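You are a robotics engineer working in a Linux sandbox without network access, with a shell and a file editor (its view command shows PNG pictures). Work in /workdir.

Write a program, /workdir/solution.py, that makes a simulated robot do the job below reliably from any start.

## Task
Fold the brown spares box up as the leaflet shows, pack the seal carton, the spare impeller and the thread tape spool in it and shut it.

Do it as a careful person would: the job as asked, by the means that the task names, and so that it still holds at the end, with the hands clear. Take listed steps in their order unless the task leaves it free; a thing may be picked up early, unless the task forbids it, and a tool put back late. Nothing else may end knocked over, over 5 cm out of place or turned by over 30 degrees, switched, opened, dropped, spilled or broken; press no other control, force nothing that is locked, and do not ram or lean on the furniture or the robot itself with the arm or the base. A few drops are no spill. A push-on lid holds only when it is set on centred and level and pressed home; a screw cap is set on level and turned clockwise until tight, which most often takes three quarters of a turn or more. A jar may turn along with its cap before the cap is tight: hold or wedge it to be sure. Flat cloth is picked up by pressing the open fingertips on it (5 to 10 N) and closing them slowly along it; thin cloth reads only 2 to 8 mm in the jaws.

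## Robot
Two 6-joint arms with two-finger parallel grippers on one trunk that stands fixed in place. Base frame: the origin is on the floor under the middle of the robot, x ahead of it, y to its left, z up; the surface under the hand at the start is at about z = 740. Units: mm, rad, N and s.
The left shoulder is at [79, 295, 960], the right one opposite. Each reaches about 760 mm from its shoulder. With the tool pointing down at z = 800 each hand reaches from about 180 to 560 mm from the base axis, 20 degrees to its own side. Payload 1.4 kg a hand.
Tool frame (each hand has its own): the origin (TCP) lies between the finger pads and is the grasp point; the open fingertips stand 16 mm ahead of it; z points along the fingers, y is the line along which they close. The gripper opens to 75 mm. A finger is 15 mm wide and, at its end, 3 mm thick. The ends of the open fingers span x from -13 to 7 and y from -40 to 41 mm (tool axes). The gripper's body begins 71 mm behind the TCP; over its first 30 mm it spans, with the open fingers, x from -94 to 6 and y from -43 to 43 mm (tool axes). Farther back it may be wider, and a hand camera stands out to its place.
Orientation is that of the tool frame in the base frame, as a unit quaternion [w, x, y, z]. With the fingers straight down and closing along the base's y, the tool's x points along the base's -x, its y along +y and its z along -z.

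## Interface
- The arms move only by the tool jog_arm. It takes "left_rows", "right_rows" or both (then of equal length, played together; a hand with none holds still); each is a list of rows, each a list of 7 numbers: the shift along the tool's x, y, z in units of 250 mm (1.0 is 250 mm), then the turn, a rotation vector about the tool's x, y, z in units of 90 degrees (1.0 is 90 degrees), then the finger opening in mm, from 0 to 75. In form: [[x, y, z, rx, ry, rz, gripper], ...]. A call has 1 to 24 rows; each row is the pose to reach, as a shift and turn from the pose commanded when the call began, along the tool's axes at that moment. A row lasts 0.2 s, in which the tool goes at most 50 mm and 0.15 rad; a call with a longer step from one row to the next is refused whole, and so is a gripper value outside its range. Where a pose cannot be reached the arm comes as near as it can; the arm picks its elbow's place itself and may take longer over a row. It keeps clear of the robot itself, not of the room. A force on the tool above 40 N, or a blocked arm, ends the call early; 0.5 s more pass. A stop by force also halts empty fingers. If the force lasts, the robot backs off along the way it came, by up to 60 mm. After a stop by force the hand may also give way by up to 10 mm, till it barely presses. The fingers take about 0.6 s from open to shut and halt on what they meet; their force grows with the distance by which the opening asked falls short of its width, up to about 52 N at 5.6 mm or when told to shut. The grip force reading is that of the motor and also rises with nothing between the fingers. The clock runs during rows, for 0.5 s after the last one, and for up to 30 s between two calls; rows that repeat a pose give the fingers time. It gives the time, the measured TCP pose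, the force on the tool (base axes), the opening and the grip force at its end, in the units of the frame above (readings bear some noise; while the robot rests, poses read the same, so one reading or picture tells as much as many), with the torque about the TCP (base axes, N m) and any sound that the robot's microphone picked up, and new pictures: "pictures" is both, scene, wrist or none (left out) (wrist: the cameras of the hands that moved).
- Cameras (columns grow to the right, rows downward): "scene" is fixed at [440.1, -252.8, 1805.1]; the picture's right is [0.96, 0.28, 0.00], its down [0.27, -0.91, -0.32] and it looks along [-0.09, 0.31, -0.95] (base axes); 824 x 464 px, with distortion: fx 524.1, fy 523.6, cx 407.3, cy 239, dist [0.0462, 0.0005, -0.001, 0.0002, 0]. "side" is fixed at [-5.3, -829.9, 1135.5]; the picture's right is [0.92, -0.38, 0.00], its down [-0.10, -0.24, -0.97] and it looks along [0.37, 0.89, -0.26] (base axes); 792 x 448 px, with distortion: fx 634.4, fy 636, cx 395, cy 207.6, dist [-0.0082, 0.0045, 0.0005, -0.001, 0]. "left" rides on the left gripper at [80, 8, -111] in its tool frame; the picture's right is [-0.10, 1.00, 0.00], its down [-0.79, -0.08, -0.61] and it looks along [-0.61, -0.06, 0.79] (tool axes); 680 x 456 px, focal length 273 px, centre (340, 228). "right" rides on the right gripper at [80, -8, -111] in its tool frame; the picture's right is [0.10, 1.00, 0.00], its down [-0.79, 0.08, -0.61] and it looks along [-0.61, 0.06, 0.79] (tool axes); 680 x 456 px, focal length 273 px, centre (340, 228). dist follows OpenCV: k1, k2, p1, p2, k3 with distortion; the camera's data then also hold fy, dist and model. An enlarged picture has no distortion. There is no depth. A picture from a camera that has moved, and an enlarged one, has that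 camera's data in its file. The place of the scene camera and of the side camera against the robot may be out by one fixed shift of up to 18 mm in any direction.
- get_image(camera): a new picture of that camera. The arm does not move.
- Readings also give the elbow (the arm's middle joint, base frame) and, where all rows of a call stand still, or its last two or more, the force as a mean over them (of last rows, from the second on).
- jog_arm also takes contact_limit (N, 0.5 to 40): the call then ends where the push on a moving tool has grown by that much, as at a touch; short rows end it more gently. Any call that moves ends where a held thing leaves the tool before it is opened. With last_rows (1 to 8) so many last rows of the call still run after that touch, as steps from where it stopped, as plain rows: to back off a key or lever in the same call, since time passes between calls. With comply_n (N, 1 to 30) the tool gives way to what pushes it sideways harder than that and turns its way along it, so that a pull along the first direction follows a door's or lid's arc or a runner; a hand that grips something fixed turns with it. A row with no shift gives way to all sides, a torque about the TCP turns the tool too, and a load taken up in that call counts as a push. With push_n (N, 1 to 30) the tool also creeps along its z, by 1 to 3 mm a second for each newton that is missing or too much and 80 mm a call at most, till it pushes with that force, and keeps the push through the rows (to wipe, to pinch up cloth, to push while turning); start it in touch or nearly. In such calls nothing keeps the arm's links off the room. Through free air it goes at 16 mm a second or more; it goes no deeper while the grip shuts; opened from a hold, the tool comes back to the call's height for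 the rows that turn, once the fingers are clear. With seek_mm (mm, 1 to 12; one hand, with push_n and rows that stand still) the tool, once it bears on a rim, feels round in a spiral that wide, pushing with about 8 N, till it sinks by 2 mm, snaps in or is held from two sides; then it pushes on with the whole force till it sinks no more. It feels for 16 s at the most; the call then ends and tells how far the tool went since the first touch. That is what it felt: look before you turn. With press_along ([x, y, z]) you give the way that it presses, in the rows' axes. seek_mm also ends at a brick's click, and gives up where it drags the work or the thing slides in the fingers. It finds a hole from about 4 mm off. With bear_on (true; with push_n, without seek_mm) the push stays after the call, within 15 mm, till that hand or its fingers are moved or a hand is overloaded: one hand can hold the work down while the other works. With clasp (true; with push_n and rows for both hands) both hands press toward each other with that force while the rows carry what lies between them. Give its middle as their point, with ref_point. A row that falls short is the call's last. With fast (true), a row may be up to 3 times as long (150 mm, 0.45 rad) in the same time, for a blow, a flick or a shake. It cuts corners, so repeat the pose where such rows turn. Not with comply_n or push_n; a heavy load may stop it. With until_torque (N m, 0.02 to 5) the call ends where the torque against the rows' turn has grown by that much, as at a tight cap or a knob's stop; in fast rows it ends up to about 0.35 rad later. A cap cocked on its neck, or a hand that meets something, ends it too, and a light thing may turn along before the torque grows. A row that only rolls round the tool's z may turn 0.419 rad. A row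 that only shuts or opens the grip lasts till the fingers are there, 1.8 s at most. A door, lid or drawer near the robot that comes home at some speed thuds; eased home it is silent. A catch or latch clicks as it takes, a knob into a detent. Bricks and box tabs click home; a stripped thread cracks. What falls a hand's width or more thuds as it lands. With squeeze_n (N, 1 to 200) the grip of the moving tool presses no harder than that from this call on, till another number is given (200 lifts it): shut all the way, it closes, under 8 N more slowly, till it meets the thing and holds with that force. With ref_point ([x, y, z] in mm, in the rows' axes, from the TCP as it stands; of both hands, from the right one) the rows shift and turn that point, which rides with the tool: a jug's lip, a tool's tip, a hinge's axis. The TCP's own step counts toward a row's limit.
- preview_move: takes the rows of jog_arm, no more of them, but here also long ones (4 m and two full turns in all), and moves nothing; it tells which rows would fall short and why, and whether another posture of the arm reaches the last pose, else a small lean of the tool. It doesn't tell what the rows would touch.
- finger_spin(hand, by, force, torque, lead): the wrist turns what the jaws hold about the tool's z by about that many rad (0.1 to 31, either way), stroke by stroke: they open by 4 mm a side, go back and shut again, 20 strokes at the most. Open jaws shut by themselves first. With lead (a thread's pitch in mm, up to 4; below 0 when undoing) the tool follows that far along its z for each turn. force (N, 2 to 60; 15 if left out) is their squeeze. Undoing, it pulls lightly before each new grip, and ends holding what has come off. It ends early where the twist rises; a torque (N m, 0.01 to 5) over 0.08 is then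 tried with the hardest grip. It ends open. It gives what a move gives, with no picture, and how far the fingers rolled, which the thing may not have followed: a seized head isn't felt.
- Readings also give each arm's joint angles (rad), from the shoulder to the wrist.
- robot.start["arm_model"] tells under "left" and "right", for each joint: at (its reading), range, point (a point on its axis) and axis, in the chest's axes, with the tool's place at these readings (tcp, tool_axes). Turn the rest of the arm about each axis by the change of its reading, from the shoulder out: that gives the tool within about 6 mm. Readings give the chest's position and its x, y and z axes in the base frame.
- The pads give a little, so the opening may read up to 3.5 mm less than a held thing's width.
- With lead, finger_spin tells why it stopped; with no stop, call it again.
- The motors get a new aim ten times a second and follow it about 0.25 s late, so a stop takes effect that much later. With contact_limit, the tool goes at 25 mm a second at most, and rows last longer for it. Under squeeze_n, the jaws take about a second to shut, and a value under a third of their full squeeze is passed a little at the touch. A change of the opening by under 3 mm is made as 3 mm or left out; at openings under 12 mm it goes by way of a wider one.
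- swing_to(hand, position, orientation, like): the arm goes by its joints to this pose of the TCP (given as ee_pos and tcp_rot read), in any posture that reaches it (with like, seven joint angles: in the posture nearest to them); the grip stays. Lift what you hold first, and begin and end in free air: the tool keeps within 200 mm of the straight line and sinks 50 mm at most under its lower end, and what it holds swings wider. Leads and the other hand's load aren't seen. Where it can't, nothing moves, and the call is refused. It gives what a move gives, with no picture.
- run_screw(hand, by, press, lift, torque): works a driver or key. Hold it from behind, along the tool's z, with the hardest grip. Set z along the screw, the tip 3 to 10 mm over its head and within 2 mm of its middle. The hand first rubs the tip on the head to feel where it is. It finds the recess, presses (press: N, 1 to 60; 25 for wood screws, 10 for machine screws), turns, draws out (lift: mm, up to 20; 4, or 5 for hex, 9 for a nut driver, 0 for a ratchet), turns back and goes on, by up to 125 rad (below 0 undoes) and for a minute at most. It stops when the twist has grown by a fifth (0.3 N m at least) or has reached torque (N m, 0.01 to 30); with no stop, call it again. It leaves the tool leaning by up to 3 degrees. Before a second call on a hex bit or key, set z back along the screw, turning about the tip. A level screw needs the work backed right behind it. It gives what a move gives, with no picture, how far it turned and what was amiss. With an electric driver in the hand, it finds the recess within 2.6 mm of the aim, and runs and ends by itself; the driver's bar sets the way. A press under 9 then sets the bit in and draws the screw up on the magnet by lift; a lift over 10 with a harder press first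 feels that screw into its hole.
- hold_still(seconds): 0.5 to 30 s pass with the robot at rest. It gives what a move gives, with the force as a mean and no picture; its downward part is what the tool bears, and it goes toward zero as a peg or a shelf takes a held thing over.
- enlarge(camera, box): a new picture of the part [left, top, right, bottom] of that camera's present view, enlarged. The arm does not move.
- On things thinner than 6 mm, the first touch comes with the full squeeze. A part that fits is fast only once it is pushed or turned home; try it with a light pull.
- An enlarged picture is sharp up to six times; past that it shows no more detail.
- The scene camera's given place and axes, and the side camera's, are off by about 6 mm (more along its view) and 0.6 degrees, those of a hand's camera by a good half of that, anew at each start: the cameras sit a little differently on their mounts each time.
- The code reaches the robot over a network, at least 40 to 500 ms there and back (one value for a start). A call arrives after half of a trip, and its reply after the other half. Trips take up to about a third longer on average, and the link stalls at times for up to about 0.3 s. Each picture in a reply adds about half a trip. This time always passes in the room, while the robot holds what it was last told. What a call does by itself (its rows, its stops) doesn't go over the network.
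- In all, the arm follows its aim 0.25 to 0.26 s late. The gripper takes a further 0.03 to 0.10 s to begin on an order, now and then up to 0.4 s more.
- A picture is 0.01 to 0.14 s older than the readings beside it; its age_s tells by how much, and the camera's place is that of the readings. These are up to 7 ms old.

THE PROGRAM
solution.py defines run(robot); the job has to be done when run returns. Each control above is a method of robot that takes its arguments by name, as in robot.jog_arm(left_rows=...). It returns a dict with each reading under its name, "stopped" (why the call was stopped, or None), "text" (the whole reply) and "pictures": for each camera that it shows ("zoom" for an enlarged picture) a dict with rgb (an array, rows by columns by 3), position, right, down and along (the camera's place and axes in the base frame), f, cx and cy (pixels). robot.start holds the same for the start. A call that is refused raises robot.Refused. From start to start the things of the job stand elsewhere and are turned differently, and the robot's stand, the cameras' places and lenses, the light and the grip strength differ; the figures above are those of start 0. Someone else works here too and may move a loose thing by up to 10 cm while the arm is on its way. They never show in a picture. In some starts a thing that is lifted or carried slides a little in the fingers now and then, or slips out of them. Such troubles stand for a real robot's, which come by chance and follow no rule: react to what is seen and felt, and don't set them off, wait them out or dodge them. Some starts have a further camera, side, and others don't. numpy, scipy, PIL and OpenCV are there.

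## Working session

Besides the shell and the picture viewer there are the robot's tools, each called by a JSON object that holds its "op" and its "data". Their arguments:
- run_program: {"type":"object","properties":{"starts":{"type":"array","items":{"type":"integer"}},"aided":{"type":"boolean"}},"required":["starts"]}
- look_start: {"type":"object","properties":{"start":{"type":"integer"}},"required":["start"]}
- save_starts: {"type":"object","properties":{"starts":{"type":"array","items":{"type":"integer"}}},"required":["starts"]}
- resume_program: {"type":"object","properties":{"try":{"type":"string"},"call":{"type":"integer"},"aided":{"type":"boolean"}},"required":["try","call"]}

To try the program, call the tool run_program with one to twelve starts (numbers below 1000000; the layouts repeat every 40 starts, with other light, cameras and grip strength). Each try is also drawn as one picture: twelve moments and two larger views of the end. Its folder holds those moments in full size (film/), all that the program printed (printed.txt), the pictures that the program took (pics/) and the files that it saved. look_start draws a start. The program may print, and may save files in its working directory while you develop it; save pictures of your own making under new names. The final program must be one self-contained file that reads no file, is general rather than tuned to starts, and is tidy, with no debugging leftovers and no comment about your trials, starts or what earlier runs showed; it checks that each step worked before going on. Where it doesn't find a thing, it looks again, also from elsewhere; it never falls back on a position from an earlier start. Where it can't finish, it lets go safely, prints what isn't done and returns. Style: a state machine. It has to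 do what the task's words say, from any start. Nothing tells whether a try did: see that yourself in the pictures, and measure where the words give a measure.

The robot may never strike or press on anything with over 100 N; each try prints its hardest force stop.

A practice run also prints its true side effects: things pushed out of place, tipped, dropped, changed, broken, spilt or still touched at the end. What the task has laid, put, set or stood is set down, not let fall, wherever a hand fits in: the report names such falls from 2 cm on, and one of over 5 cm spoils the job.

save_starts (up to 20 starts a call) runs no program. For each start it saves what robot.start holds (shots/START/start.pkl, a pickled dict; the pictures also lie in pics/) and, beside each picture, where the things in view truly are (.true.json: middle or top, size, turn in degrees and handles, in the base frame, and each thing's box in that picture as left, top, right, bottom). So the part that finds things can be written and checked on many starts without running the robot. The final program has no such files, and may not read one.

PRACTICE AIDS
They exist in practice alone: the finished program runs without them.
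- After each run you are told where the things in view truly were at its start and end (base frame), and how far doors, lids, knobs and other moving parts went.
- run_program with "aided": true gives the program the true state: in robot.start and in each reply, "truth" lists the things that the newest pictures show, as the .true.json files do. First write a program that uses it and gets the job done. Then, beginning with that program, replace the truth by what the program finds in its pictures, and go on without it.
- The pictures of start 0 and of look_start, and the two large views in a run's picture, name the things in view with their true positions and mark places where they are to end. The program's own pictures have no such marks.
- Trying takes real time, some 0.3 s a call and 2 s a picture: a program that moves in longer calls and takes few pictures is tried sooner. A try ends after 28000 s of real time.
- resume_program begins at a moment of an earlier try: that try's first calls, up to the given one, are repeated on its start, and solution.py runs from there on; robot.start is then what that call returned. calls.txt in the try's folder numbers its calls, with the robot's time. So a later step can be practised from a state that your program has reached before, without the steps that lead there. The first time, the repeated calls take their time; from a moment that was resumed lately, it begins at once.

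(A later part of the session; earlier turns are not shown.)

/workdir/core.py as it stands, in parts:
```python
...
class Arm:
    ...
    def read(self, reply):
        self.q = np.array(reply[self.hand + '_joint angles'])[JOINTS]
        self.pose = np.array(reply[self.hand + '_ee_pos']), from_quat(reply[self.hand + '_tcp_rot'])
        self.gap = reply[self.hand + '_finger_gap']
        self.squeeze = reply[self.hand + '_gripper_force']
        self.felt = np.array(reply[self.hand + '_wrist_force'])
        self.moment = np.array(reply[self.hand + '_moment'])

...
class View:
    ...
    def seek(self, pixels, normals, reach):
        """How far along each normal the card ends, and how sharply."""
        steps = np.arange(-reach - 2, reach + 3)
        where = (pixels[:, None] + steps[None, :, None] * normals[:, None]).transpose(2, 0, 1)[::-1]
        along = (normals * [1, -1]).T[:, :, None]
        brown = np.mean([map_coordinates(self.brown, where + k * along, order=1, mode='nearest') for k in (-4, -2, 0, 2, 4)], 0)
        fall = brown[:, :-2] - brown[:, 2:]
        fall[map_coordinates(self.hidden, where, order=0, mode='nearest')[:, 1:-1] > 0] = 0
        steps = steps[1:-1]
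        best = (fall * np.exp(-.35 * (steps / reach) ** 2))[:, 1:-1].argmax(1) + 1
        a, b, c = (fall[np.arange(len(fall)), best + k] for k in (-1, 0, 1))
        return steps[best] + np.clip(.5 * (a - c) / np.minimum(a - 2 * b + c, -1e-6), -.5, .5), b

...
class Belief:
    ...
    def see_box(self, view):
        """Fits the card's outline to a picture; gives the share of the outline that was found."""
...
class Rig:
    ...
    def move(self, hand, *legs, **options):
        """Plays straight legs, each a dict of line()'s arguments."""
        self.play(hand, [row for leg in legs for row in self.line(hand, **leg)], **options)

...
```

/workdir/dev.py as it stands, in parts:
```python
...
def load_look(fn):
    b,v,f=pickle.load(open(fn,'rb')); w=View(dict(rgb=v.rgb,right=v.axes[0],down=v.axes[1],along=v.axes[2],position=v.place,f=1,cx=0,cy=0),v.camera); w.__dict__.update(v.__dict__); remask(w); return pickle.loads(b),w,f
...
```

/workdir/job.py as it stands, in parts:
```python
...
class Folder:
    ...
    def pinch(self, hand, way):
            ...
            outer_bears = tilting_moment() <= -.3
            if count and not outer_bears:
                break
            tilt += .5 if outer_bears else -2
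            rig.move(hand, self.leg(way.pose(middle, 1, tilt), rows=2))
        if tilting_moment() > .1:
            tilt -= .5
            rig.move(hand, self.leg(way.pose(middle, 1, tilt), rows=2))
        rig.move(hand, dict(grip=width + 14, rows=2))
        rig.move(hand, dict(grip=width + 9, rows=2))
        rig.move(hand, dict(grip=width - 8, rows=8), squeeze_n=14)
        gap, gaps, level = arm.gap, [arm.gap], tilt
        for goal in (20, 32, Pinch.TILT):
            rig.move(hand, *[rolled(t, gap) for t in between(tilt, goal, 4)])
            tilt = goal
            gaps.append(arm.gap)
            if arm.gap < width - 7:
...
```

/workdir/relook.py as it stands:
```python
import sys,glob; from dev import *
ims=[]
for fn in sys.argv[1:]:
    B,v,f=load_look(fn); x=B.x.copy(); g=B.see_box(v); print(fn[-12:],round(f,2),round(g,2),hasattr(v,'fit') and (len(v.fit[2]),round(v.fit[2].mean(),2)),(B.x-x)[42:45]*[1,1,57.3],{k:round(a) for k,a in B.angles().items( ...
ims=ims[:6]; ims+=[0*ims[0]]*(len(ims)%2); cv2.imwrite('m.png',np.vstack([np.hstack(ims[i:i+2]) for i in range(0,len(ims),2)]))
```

{"op": "resume_program", "data": {"try": "055_start10", "call": 397, "aided": true}}

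```text
start 10: the program crashed; ended at 1011 s after 73 calls; force stops 0; side effects: none; picture: runs/068_start10/film.png
truly, at the start (base frame, mm): brown spares box middle [392.0, -16.0, 741.0], turned 45.0 degrees; seal carton middle [253.0, -260.0, 752.0], turned 23.0 degrees; brown spares box inside top [391.0, -15.0, 743.0], turned 45.0 degrees; spare impeller middle [469.0, -253.0, 751.0], turned -74.0 degrees; thread tape spool middle [620.0, -203.0, 749.0], turned -129.0 degrees; brown spares box left back ear middle [246.0, -31.0, 741.0], turned to 0.0 degrees (shut 90.0, open 0.0); brown spares box back wall middle [326.0, 50.0, 741.0], turned to -0.0 degrees (shut 90.0, open 0.0); brown spares box left front ear middle [377.0, -162.0, 741.0], turned to -0.0 degrees (shut 90.0, open 0.0); brown spares box left lid wing middle [188.0, 43.0, 741.0], turned to 0.0 degrees (shut 90.0, open 0.0); brown spares box lid middle [263.0, 113.0, 741.0], turned to -0.0 degrees (shut 90.0, open 0.0); brown spares box left side middle [311.0, -97.0, 741.0], turned to -0.0 degrees (shut 90.0, open 0.0); brown spares box lid flap middle [203.0, 173.0, 741.0], turned to 0.0 degrees (shut 90.0, open 0.0); brown spares box right back ear middle [407.0, 130.0, 741.0], turned to 0.0 degrees (shut 90.0, open 0.0); brown spares box right lid wing middle [333.0, 188.0, 741.0], turned to 0.0 degrees (shut 90.0, open 0.0); brown spares box front wall middle [459.0, -83.0, 741.0], turned to -0.0 degrees (shut 90.0, open 0.0); brown spares box wall top middle [481.0, -105.0, 741.0], turned to -0.0 degrees (shut 90.0, open 0.0)
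truly, at the end (base frame, mm): brown spares box middle [424.0, 17.0, 742.0], turned 25.0 degrees; seal carton middle [253.0, -260.0, 752.0], turned 23.0 degrees; brown spares box inside top [424.0, 18.0, 743.0], turned 25.0 degrees; spare impeller middle [469.0, -253.0, 751.0], turned -74.0 degrees; thread tape spool middle [620.0, -203.0, 749.0], turned -129.0 degrees; brown spares box right lid wing middle [437.0, 229.0, 742.0], turned to 0.5 degrees (shut 90.0, open 0.0); brown spares box lid middle [346.0, 182.0, 742.0], turned to 0.0 degrees (shut 90.0, open 0.0); brown spares box lid flap middle [316.0, 244.0, 763.0], turned to 72.2 degrees (shut 90.0, open 0.0); brown spares box right back ear middle [448.0, 100.0, 769.0], turned to 86.5 degrees (shut 90.0, open 0.0); brown spares box back wall middle [384.0, 102.0, 742.0], turned to -0.1 degrees (shut 90.0, open 0.0); brown spares box left lid wing middle [252.0, 141.0, 742.0], turned to 0.4 degrees (shut 90.0, open 0.0); brown spares box right side middle [503.0, 54.0, 769.0], turned to 89.4 degrees (shut 90.0, open 0.0); brown spares box left back ear middle [344.0, 50.0, 770.0], turned to 86.5 degrees (shut 90.0, open 0.0); brown spares box left side middle [346.0, -21.0, 769.0], turned to 88.8 degrees (shut 90.0, open 0.0); brown spares box inner wall middle [450.0, -37.0, 770.0], turned to 98.2 degrees (shut 90.0, open 0.0); leaflet middle [688.0, 129.0, 873.0], turned -73.0 degrees
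truly, parts that move: brown spares box left back ear turns from 90 (shut) to 0 (open) degrees: 0 at the start, 0 to 87.1 on the way, 86.5 at the end; brown spares box back wall turns from 90 (shut) to 0 (open) degrees: -0 at the start, -0.3 to 0.4 on the way, -0.1 at the end; brown spares box left front ear turns from 90 (shut) to 0 (open) degrees: -0 at the start, -0 to 89.6 on the way, 89.6 at the end; brown spares box left lid wing turns from 90 (shut) to 0 (open) degrees: 0 at the start, 0 to 0.4 on the way, 0.4 at the end; brown spares box lid turns from 90 (shut) to 0 (open) degrees: -0 at the start, -0 to 1.2 on the way, 0 at the end; brown spares box left side turns from 90 (shut) to 0 (open) degrees: -0 at the start, -0 to 89 on the way, 88.8 at the end; brown spares box lid flap turns from 90 (shut) to 0 (open) degrees: 0 at the start, 0 to 122.5 on the way, 72.2 at the end; brown spares box right back ear turns from 90 (shut) to 0 (open) degrees: 0 at the start, 0 to 87.1 on the way, 86.5 at the end
plan left ('flap', -1, 0, 0, 124) None
pinched -3.0 2 [56.6, 46.8, 42.8, 39.6] {'flap': 11.5, 'RB': 86.8} [387, 34] 6.0
 seen {'flap': '13+-1.7'} fit 1.00 {'flap': 10.1} [387, 26] 6.0
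pinched -2.5 3 [54.6, 43.2, 42.8, 42.0] {'LB': 86.7, 'flap': 59.2} [387, 22] 6.0
 seen {'flap': '33+-1.4'} fit 0.99 {'flap': 31.4} [387, 18] 6.0
  settle [-0.4  0.9  0.6] -> [-0.4  0.9  0.6] 0 calls; trim [0. 0. 0. 0. 0. 0.]
  settle [-0.8  0.9  0.2] -> [-0.4 -0.2  0.5] 2 calls; trim [ 0.  -0.5 -0.1 -4.  -5.9  0. ]
 held 20 {'flap': 122.5} [390, 12] 6.0 [  2.5 225.2  24.4] F[-1.3  0.5  6.5] g2.0/52.0
 seen {'flap': '74+-0.7'} fit 0.98 {'flap': 72.2} [388, 18] 6.0
slide left ('L', 1, 0) [420.  20.] 25.28
 seen {} fit 0.97 {} [424, 17] 25.0
plan left ('RW', -1, 12, 0, 149) None
Traceback (most recent call last):
  File "solution.py", line 10, in run
    f.stand(left)
    ~~~~~~~^^^^^^
  File "/workdir/job.py", line 640, in stand
    self.lift_edge(hand, way)
    ~~~~~~~~~~~~~~^^^^^^^^^^^
  File "/workdir/job.py", line 631, in lift_edge
    self.pinch(hand, way)
    ~~~~~~~~~~^^^^^^^^^^^
  File "/workdir/job.py", line 564, in pinch
    self.approach(hand, way.pose(middle, 30, tilt), 75)
    ~~~~~~~~~~~~~^^^^^^^^^^^^^^^^^^^^^^^^^^^^^^^^^^^^^^
  File "/workdir/job.py", line 470, in approach
    self.check(hand)
    ~~~~~~~~~~^^^^^^
  File "/workdir/job.py", line 477, in check
    raise Trouble('the box does not look as expected')
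core.Trouble: the box does not look as expected
```

```bash
cd /workdir && python relook.py $(ls runs/068_start10/look*.pkl | tail -2)
```

```text
/look007.pkl 0.97 0.97 (77, np.float64(0.97)) [ 0.4 -1.3  0.1] {'R': 90, 'L': 88, 'RB': 86, 'RF': 87, 'LB': 87, 'LF': 88, 'F': 90, 'T': 81, 'I': 98, 'flap': 74}
look008X.pkl 0 0 (123, np.float64(0.56)) [0. 0. 0.] {'R': 90, 'L': 88, 'RB': 86, 'RF': 87, 'LB': 87, 'LF': 88, 'F': 89, 'T': 81, 'I': 98, 'flap': 74}
```

View /workdir/m.png

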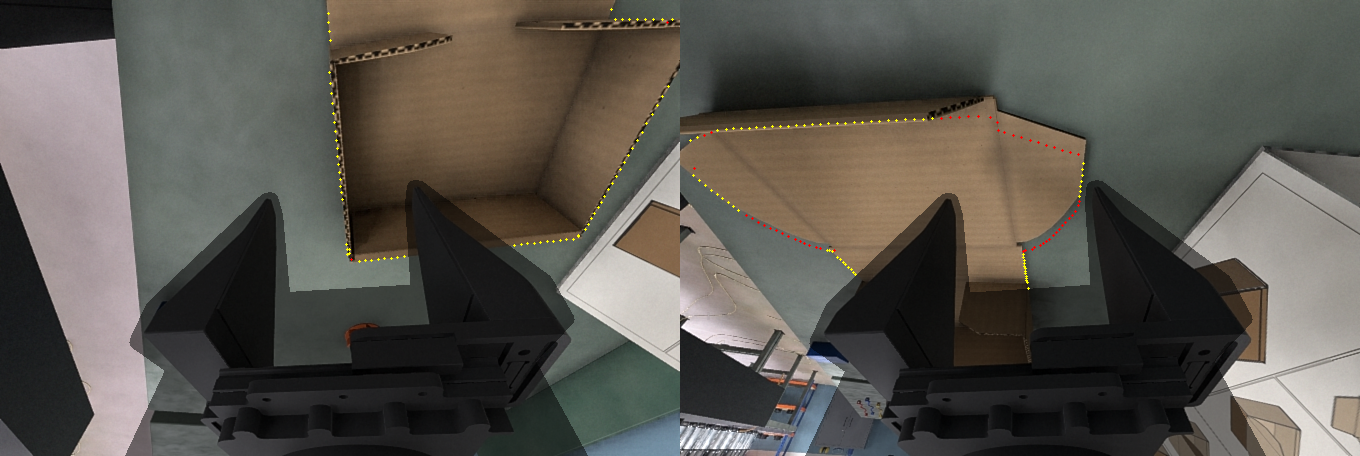

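```bash
cd /workdir && ls runs/*/look*.pkl | wc -l && cat > t_look.py <<'E'
import sys,glob; from dev import *
from multiprocessing import Pool
def one(fn):
    try: B,v,f=load_look(fn)
    except Exception as e: return fn,None
    x=B.x.copy(); g=B.see_box(v)
    return fn,(f,g,(B.x-x)[42:45]*[1,1,57.3],hasattr(v,'fit') and (len(v.fit[2]),v.fit[2].mean()))
if __name__=='__main__':
    fs=sorted(glob.glob(sys.argv[1] if len(sys.argv)>1 else 'runs/*/look*.pkl'))
    with Pool(2) as p: R=[r for r in p.map(one,fs) if r[1]]
    G=np.array([r[1][:2] for r in R]); print(len(R),'old mean',G[:,0].mean().round(3),'new',G[:,1].mean().round(3),'n<.85',(G<.85).sum(0),'zero',(G==0).sum(0))
    for fn,(f,g,dx,fit) in R:
        if g<.85 or abs(f-g)>.06: print(fn[5:],round(f,2),round(g,2),dx,fit and (fit[0],round(fit[1],2)))
E
time python t_look.py
```

```text
140
140 old mean 0.905 new 0.953 n<.85 [18  4] zero [6 3]
044_start10/look000.pkl 0.88 0.98 [-2.5  2.8  0.2] (120, np.float64(0.98))
044_start10/look001.pkl 0.84 1.0 [ 3.8 -1.4 -0.4] (110, np.float64(1.0))
044_start10/look002X.pkl 0 0.99 [-1.2 -0.7  0.2] (69, np.float64(0.99))
045_start10/look000.pkl 0.89 0.98 [-2.5  2.8  0.2] (120, np.float64(0.98))
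045_start10/look001.pkl 0.89 0.99 [ 3.  -1.2 -0.7] (108, np.float64(0.99))
047_start10/look000.pkl 0.88 0.98 [-2.5  2.7  0.2] (118, np.float64(0.98))
047_start10/look001.pkl 0.92 0.99 [-1.1 -1.5  0. ] (100, np.float64(0.99))
047_start10/look003.pkl 0.93 0.99 [ 3.3 -1.9 -0.3] (135, np.float64(0.99))
047_start10/look005.pkl 0.79 0.99 [-0.4  0.6 -0.1] (116, np.float64(0.99))
047_start10/look006.pkl 0.74 1.0 [ 1.3 -5.4  0. ] (85, np.float64(1.0))
047_start10/look007.pkl 0.83 0.92 [ 2.  -2.7 -0.3] (115, np.float64(0.92))
047_start10/look008.pkl 0.84 1.0 [ 3.2 -0.8 -0.8] (91, np.float64(1.0))
048_start10/look000.pkl 0.92 0.98 [-2.3  2.8  0.2] (121, np.float64(0.98))
048_start10/look005.pkl 0.87 0.99 [-0.3  0.5 -0. ] (116, np.float64(0.99))
048_start10/look006.pkl 0.81 0.98 [ 3.2 -6.5 -0. ] (88, np.float64(0.98))
048_start10/look007.pkl 0.81 0.92 [ 1.7 -3.7 -0.2] (115, np.float64(0.92))
048_start10/look008.pkl 0.84 0.99 [ 2.9  0.1 -0.7] (91, np.float64(0.99))
048_start10/look017.pkl 0.86 1.0 [ 3.1  0.3 -0.1] (94, np.float64(1.0))
048_start10/look018X.pkl 0 0.99 [ 2.8 -2.  -0.2] (78, np.float64(0.99))
049_start10/look004.pkl 0.88 0.99 [ 3.8 -2.1  0.1] (106, np.float64(0.99))
049_start10/look007.pkl 0.89 1.0 [2.2 3.1 0.1] (100, np.float64(1.0))
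049_start10/look009.pkl 0.98 0.9 [1.4 0.3 0.2] (128, np.float64(0.9))
050_start10/look011.pkl 0.9 1.0 [2.2 0.9 0. ] (108, np.float64(1.0))
050_start10/look012.pkl 0.73 0.98 [-0.7  0.2  0.5] (108, np.float64(0.98))
050_start10/look015.pkl 0.88 1.0 [1.5 2.6 0.1] (101, np.float64(1.0))
052_start10/look000.pkl 0.72 1.0 [ 0.4 -1.9  0.1] (95, np.float64(1.0))
052_start10/look001X.pkl 0 0.98 [-2.  -3.2 -0.2] (85, np.float64(0.98))
056_start10/look005X.pkl 0 0 [0. 0. 0.] (103, np.float64(0.51))
062_start10/look001.pkl 0.73 0.73 [-5.8 -1.8 -0.1] (132, np.float64(0.73))
062_start10/look010X.pkl 0 0 [0. 0. 0.] (36, np.float64(0.33))
068_start10/look008X.pkl 0 0 [0. 0. 0.] (123, np.float64(0.56))
real	0m11.655s
user	0m22.191s
sys	0m0.372s
```

```bash
cd /workdir && python - <<'E'
s=open('core.py').read()
s=s.replace("""        fall[map_coordinates(self.hidden, where, order=0, mode='nearest')[:, 1:-1] > 0] = 0
""","""        fall[map_coordinates(self.hidden, where, order=0, mode='nearest')[:, 1:-1] > 0] = 0
        beyond = np.mean([map_coordinates(self.card, where + k * normals.T[::-1, :, None], order=1, mode='nearest') for k in (3, 5, 7)], 0)
        fall *= np.interp(beyond[:, 1:-1], [0, .9], [1, .2])
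""")
open('core.py','w').write(s)
E
python t_look.py | awk 'NR==1 || $3<0.9 || $3<$2-0.03'
```

```text
140 old mean 0.905 new 0.948 n<.85 [18  5] zero [6 2]
047_start10/look011.pkl 0.82 0.83 [-3.   3.7 -0.2] (48, np.float64(0.83))
049_start10/look009.pkl 0.98 0.88 [1.4 0.3 0.2] (128, np.float64(0.88))
050_start10/look003.pkl 0.99 0.92 [0.3 0.2 0.1] (77, np.float64(0.92))
050_start10/look017.pkl 1.0 0.84 [1.6 0.7 0.2] (89, np.float64(0.84))
056_start10/look005X.pkl 0 0 [0. 0. 0.] (112, np.float64(0.5))
062_start10/look001.pkl 0.73 0.73 [-5.8 -1.8 -0.1] (132, np.float64(0.73))
062_start10/look010X.pkl 0 0 [0. 0. 0.] (36, np.float64(0.33))
063_start10/look003.pkl 0.98 0.91 [-0.6  1.9  0. ] (124, np.float64(0.91))
```

```bash
cd /workdir && python - <<'E'
s=open('core.py').read()
s=s.replace("""        fall *= np.interp(beyond[:, 1:-1], [0, .9], [1, .2])
        steps = steps[1:-1]
        best = (fall * np.exp(-.35 * (steps / reach) ** 2))[:, 1:-1].argmax(1) + 1
""","""        steps = steps[1:-1]
        best = (fall * np.interp(beyond[:, 1:-1], [0, .9], [1, .2]) * np.exp(-.35 * (steps / reach) ** 2))[:, 1:-1].argmax(1) + 1
""")
open('core.py','w').write(s)
E
python t_look.py | awk 'NR==1 || $3<0.9 || $3<$2-0.03'; python relook.py runs/047_start10/look011.pkl runs/049_start10/look009.pkl runs/050_start10/look017.pkl runs/056_start10/look005X.pkl
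```

```text
140 old mean 0.905 new 0.96 n<.85 [18  3] zero [6 2]
049_start10/look009.pkl 0.98 0.9 [1.4 0.3 0.2] (128, np.float64(0.9))
056_start10/look005X.pkl 0 0 [0. 0. 0.] (103, np.float64(0.51))
062_start10/look001.pkl 0.73 0.73 [-5.8 -1.8 -0.1] (132, np.float64(0.73))
062_start10/look010X.pkl 0 0 [0. 0. 0.] (36, np.float64(0.33))
/look011.pkl 0.82 0.88 (48, np.float64(0.88)) [-3.   3.7 -0.2] {'R': 85, 'L': 84, 'RB': 86, 'RF': -11, 'LB': 88, 'LF': -9, 'I': 8}
/look009.pkl 0.98 0.9 (128, np.float64(0.9)) [1.4 0.3 0.2] {'R': 87, 'L': 86, 'RB': 86, 'RF': 86, 'LB': 88, 'LF': 88, 'I': 23}
/look017.pkl 1.0 0.99 (88, np.float64(0.99)) [1.6 0.6 0.2] {'R': 88, 'L': 87, 'RB': 86, 'RF': 86, 'LB': 88, 'LF': 88, 'T': 11, 'I': 4}
look005X.pkl 0 0 (103, np.float64(0.51)) [0. 0. 0.] {'R': 90, 'L': 86, 'RB': 86, 'RF': 87, 'LB': 87, 'LF': 88, 'F': 89, 'T': 81, 'I': 98, 'flap': 89}
```

View /workdir/m.png

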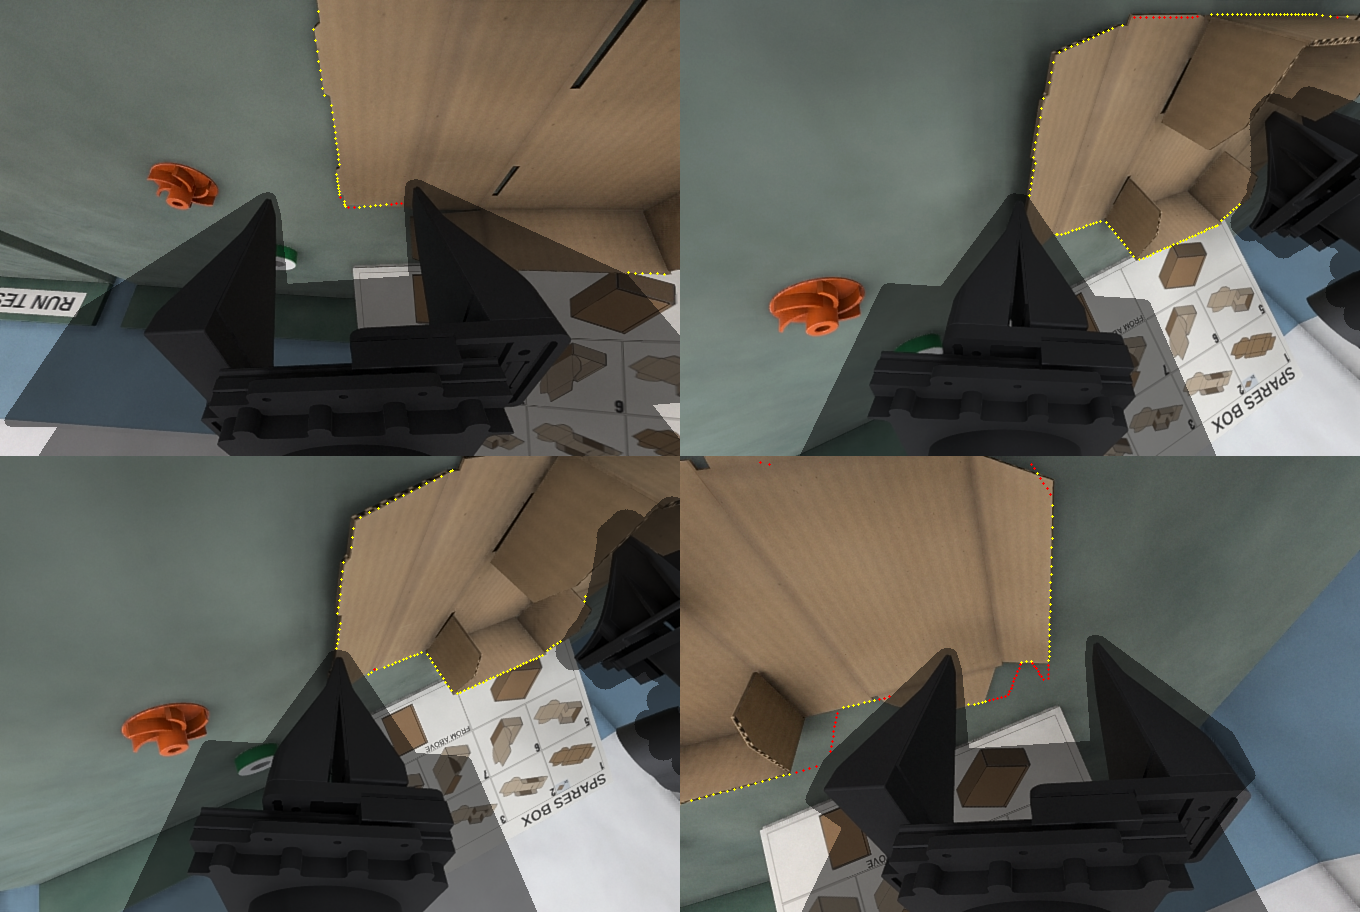

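```bash
cd /workdir && python - <<'E'
s=open('job.py').read()
s=s.replace("rig.move(hand, dict(grip=width + 14, rows=2))","rig.move(hand, dict(grip=width + 14, force=-10 * Z, rows=2))")
open('job.py','w').write(s)
E
python dry.py 10 v 2>&1 | tail -2 | cut -c1-100
```

```text
calls 164 ["plan left ('flap', -1, 0, 0, 124) None", "slide left ('L', 1, 0) [420.  40.] 25.88", "pl
```

{"op": "resume_program", "data": {"try": "055_start10", "call": 397, "aided": true}}

```text
start 10: the program ran to its end; ended at 1285 s after 255 calls; force stops 0; side effects: sp box lid is still touched; picture: runs/069_start10/film.png
truly, at the start (base frame, mm): brown spares box middle [392.0, -16.0, 741.0], turned 45.0 degrees; seal carton middle [253.0, -260.0, 752.0], turned 23.0 degrees; brown spares box inside top [391.0, -15.0, 743.0], turned 45.0 degrees; spare impeller middle [469.0, -253.0, 751.0], turned -74.0 degrees; thread tape spool middle [620.0, -203.0, 749.0], turned -129.0 degrees; brown spares box left back ear middle [246.0, -31.0, 741.0], turned to 0.0 degrees (shut 90.0, open 0.0); brown spares box back wall middle [326.0, 50.0, 741.0], turned to -0.0 degrees (shut 90.0, open 0.0); brown spares box left front ear middle [377.0, -162.0, 741.0], turned to -0.0 degrees (shut 90.0, open 0.0); brown spares box left lid wing middle [188.0, 43.0, 741.0], turned to 0.0 degrees (shut 90.0, open 0.0); brown spares box lid middle [263.0, 113.0, 741.0], turned to -0.0 degrees (shut 90.0, open 0.0); brown spares box left side middle [311.0, -97.0, 741.0], turned to -0.0 degrees (shut 90.0, open 0.0); brown spares box lid flap middle [203.0, 173.0, 741.0], turned to 0.0 degrees (shut 90.0, open 0.0); brown spares box right back ear middle [407.0, 130.0, 741.0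], turned to 0.0 degrees (shut 90.0, open 0.0); brown spares box right lid wing middle [333.0, 188.0, 741.0], turned to 0.0 degrees (shut 90.0, open 0.0); brown spares box front wall middle [459.0, -83.0, 741.0], turned to -0.0 degrees (shut 90.0, open 0.0); brown spares box wall top middle [481.0, -105.0, 741.0], turned to -0.0 degrees (shut 90.0, open 0.0)
truly, at the end (base frame, mm): brown spares box middle [384.0, 63.0, 741.0], turned 2.0 degrees; seal carton middle [253.0, -260.0, 752.0], turned 23.0 degrees; spare impeller middle [469.0, -253.0, 751.0], turned -74.0 degrees; thread tape spool middle [620.0, -203.0, 749.0], turned -129.0 degrees; brown spares box lid flap middle [385.0, 18.0, 854.0], turned to 72.5 degrees (shut 90.0, open 0.0); brown spares box lid middle [383.0, 86.0, 832.0], turned to 61.2 degrees (shut 90.0, open 0.0); brown spares box left lid wing middle [301.0, 69.0, 817.0], turned to 88.3 degrees (shut 90.0, open 0.0); brown spares box wall top middle [386.0, -1.0, 796.0], turned to 91.6 degrees (shut 90.0, open 0.0); brown spares box inner wall middle [386.0, 3.0, 769.0], turned to 87.6 degrees (shut 90.0, open 0.0); brown spares box front wall middle [386.0, -4.0, 769.0], turned to 89.5 degrees (shut 90.0, open 0.0); brown spares box left side middle [297.0, 60.0, 769.0], turned to 89.4 degrees (shut 90.0, open 0.0); brown spares box right lid wing middle [466.0, 74.0, 817.0], turned to 89.0 degrees (shut 90.0, open 0.0); brown spares box left back ear middle [324.0, 124.0, 769.0], turned to 89.1 degrees (shut 90.0, open 0.0); brown spares box back wall middle [381.0, 133.0, 769.0], turned to 83.1 degrees (shut 90.0, open 0.0); brown spares box right side middle [470.0, 66.0, 769.0], turned to 89.4 degrees (shut 90.0, open 0.0); brown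 spares box right back ear middle [439.0, 128.0, 769.0], turned to 89.1 degrees (shut 90.0, open 0.0)
truly, parts that move: brown spares box left back ear turns from 90 (shut) to 0 (open) degrees: 0 at the start, 0 to 90 on the way, 89.1 at the end; brown spares box back wall turns from 90 (shut) to 0 (open) degrees: -0 at the start, -0.6 to 90.5 on the way, 83.1 at the end; brown spares box left front ear turns from 90 (shut) to 0 (open) degrees: -0 at the start, -0 to 90 on the way, 89.6 at the end; brown spares box left lid wing turns from 90 (shut) to 0 (open) degrees: 0 at the start, 0 to 148.2 on the way, 88.3 at the end; brown spares box lid turns from 90 (shut) to 0 (open) degrees: -0 at the start, -0.3 to 73.5 on the way, 61.2 at the end; brown spares box left side turns from 90 (shut) to 0 (open) degrees: -0 at the start, -0 to 89.4 on the way, 89.4 at the end; brown spares box lid flap turns from 90 (shut) to 0 (open) degrees: 0 at the start, 0 to 122 on the way, 72.5 at the end; brown spares box right back ear turns from 90 (shut) to 0 (open) degrees: 0 at the start, 0 to 90 on the way, 89.1 at the end
le [-0.3 -0.3 -1.1] -> [ 0.9 -1.2  0.8] 6 calls; trim [-2.2  3.  -7.1  3.8  0.   0. ]
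 held 11.52 {'LW': 148.2} [534, -75] 37.0 [-45.2 195.1  21.5] F[ 0.2 -0.   5.7] g2.0/52.0
 seen {'LW': '90+-0.8'} fit 0.99 {'LW': 88.5} [524, -83] 36.0
SAVE wings call 541
slide right ('L', -1, 0) [340.  80.] 375.62
 seen {} fit 0.98 {} [350, 74] 16.0
plan left ('RW', 1, 35) ('wall', -45, -1, 18)
 lifted {'B': 52.1, 'lid': 7.4, 'RW': 91.1} [350, 72] 17.0 tilt 1 743.0 [ 81.4 114.1 127. ] F[-0.1  2.4  0. ] g2.0/52.5 hold 4.8
 seen {'B': '23+-1.1', 'lid': '-2+-1.4'} fit 0.98 {'lid': -0.2, 'RW': 89.7} [350, 72] 17.0
SAVE lifted call 570
slide left ('L', 1, 0) [380.  80.] 356.17
 seen {} fit 0.96 {'B': 21.7} [385, 76] -3.0
plan left ('shut', -1, 25, -25) ('wall', 0, -1, 0)
 lid [ 88   0 -35  75] [ 0.8 -0.4  0.6] {'B': 82.6, 'lid': 7.9} [385, 79] -3.0 tilt 1 743.0 [-24.2  43.5 172.5] F[-1.   1.7 -1. ] g74.8/0.3 hold 6.9
 lid [ 90  12 -40  75] [ 0.7 -0.2 -0.4] {'B': 90.4, 'lid': 11.0} [385, 79] -3.0 tilt 1 742.0 [-24.3  21.6 172.4] F[-0.2  0.8  2.3] g74.8/0.7 hold 7.2
 lid [ 90  12 -40  56] [ 0.4 -0.6 -0. ] {} [385, 79] -3.0 [-24.6  28.5 166.7] F[-0.5  2.2  0.8] g56.2/0.4 hold 8.4
 lid [ 90  12 -31  46] [ 0.9 -3.5  2.2] {'lid': 13.5, 'flap': 84.2} [385, 79] -3.0 [-24.1  26.9 163. ] F[-2.   1.3  0.5] g45.6/0.0 hold 7.9
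 lid [ 90  12 -22  37] [ 1.7 -5.9  3.7] {'lid': 15.2, 'flap': 100.2} [385, 79] -3.0 [-23.3  26.8 159.8] F[-0.9  1.8  0.9] g35.2/0.7 hold 6.9
 alone {'LB': 90.0, 'RB': 90.0} [385, 78] -3.0 [-23.6  26.7 158.8] F[-1.7  1.8  1.2] g35.2/0.4
SAVE alone call 615
 lid [91 40  7 37] [ 2.9 -6.1  3.3] {'lid': 42.1} [386, 76] -2.0 [-22.1 -18.4 130.5] F[-0.8  2.7  0.4] g35.6/1.6
 lid [90 74 40 37] [ 4.7 -4.6 13. ] {'lid': 67.7, 'I': 97.5} [386, 76] -2.0 [-20.3 -41.8  86.4] F[-1.5  1.4  5.2] g35.8/2.8
 lid [90 74 25 44] [3.3 0.2 8.6] {'B': 85.6, 'lid': 73.0, 'flap': 92.3, 'T': 81.8} [386, 77] -2.0 [-21.7 -42.2  84.9] F[ 0.9 -3.1  5.4] g44.4/0.6
 lid [90 76  5 58] [2.3 5.1 9.2] {} [386, 77] -2.0 [-22.7 -46.4  89.5] F[-0.9 -0.8  6.2] g58.0/0.7
 lid [90 93  0 60] [ 2.1  6.8 33.8] {'T': 85.3, 'I': 93.9} [386, 77] -2.0 [-22.9 -48.6  89.7] F[-6.3 -0.5 21.7] g61.2/0.7
 pressed {'T': 88.2, 'I': 91.0} [386, 77] -2.0 [-23.7 -48.1  87.1] F[-7.   0.2 27.2] g61.2/0.8
 off {'T': 91.7, 'I': 87.6} [387, 77] -2.0 [-21.8 -48.2  90.1] F[-4.5  1.5 10.9] g61.2/1.1
 off {'B': 83.5, 'lid': 61.5, 'flap': 72.5} [383, 64] 1.0 [-25.1 -50.4 112.8] F[-0.5  1.3 -0.9] g61.2/0.3
end {'LB': 89.1} [384, 63] 2.0
```

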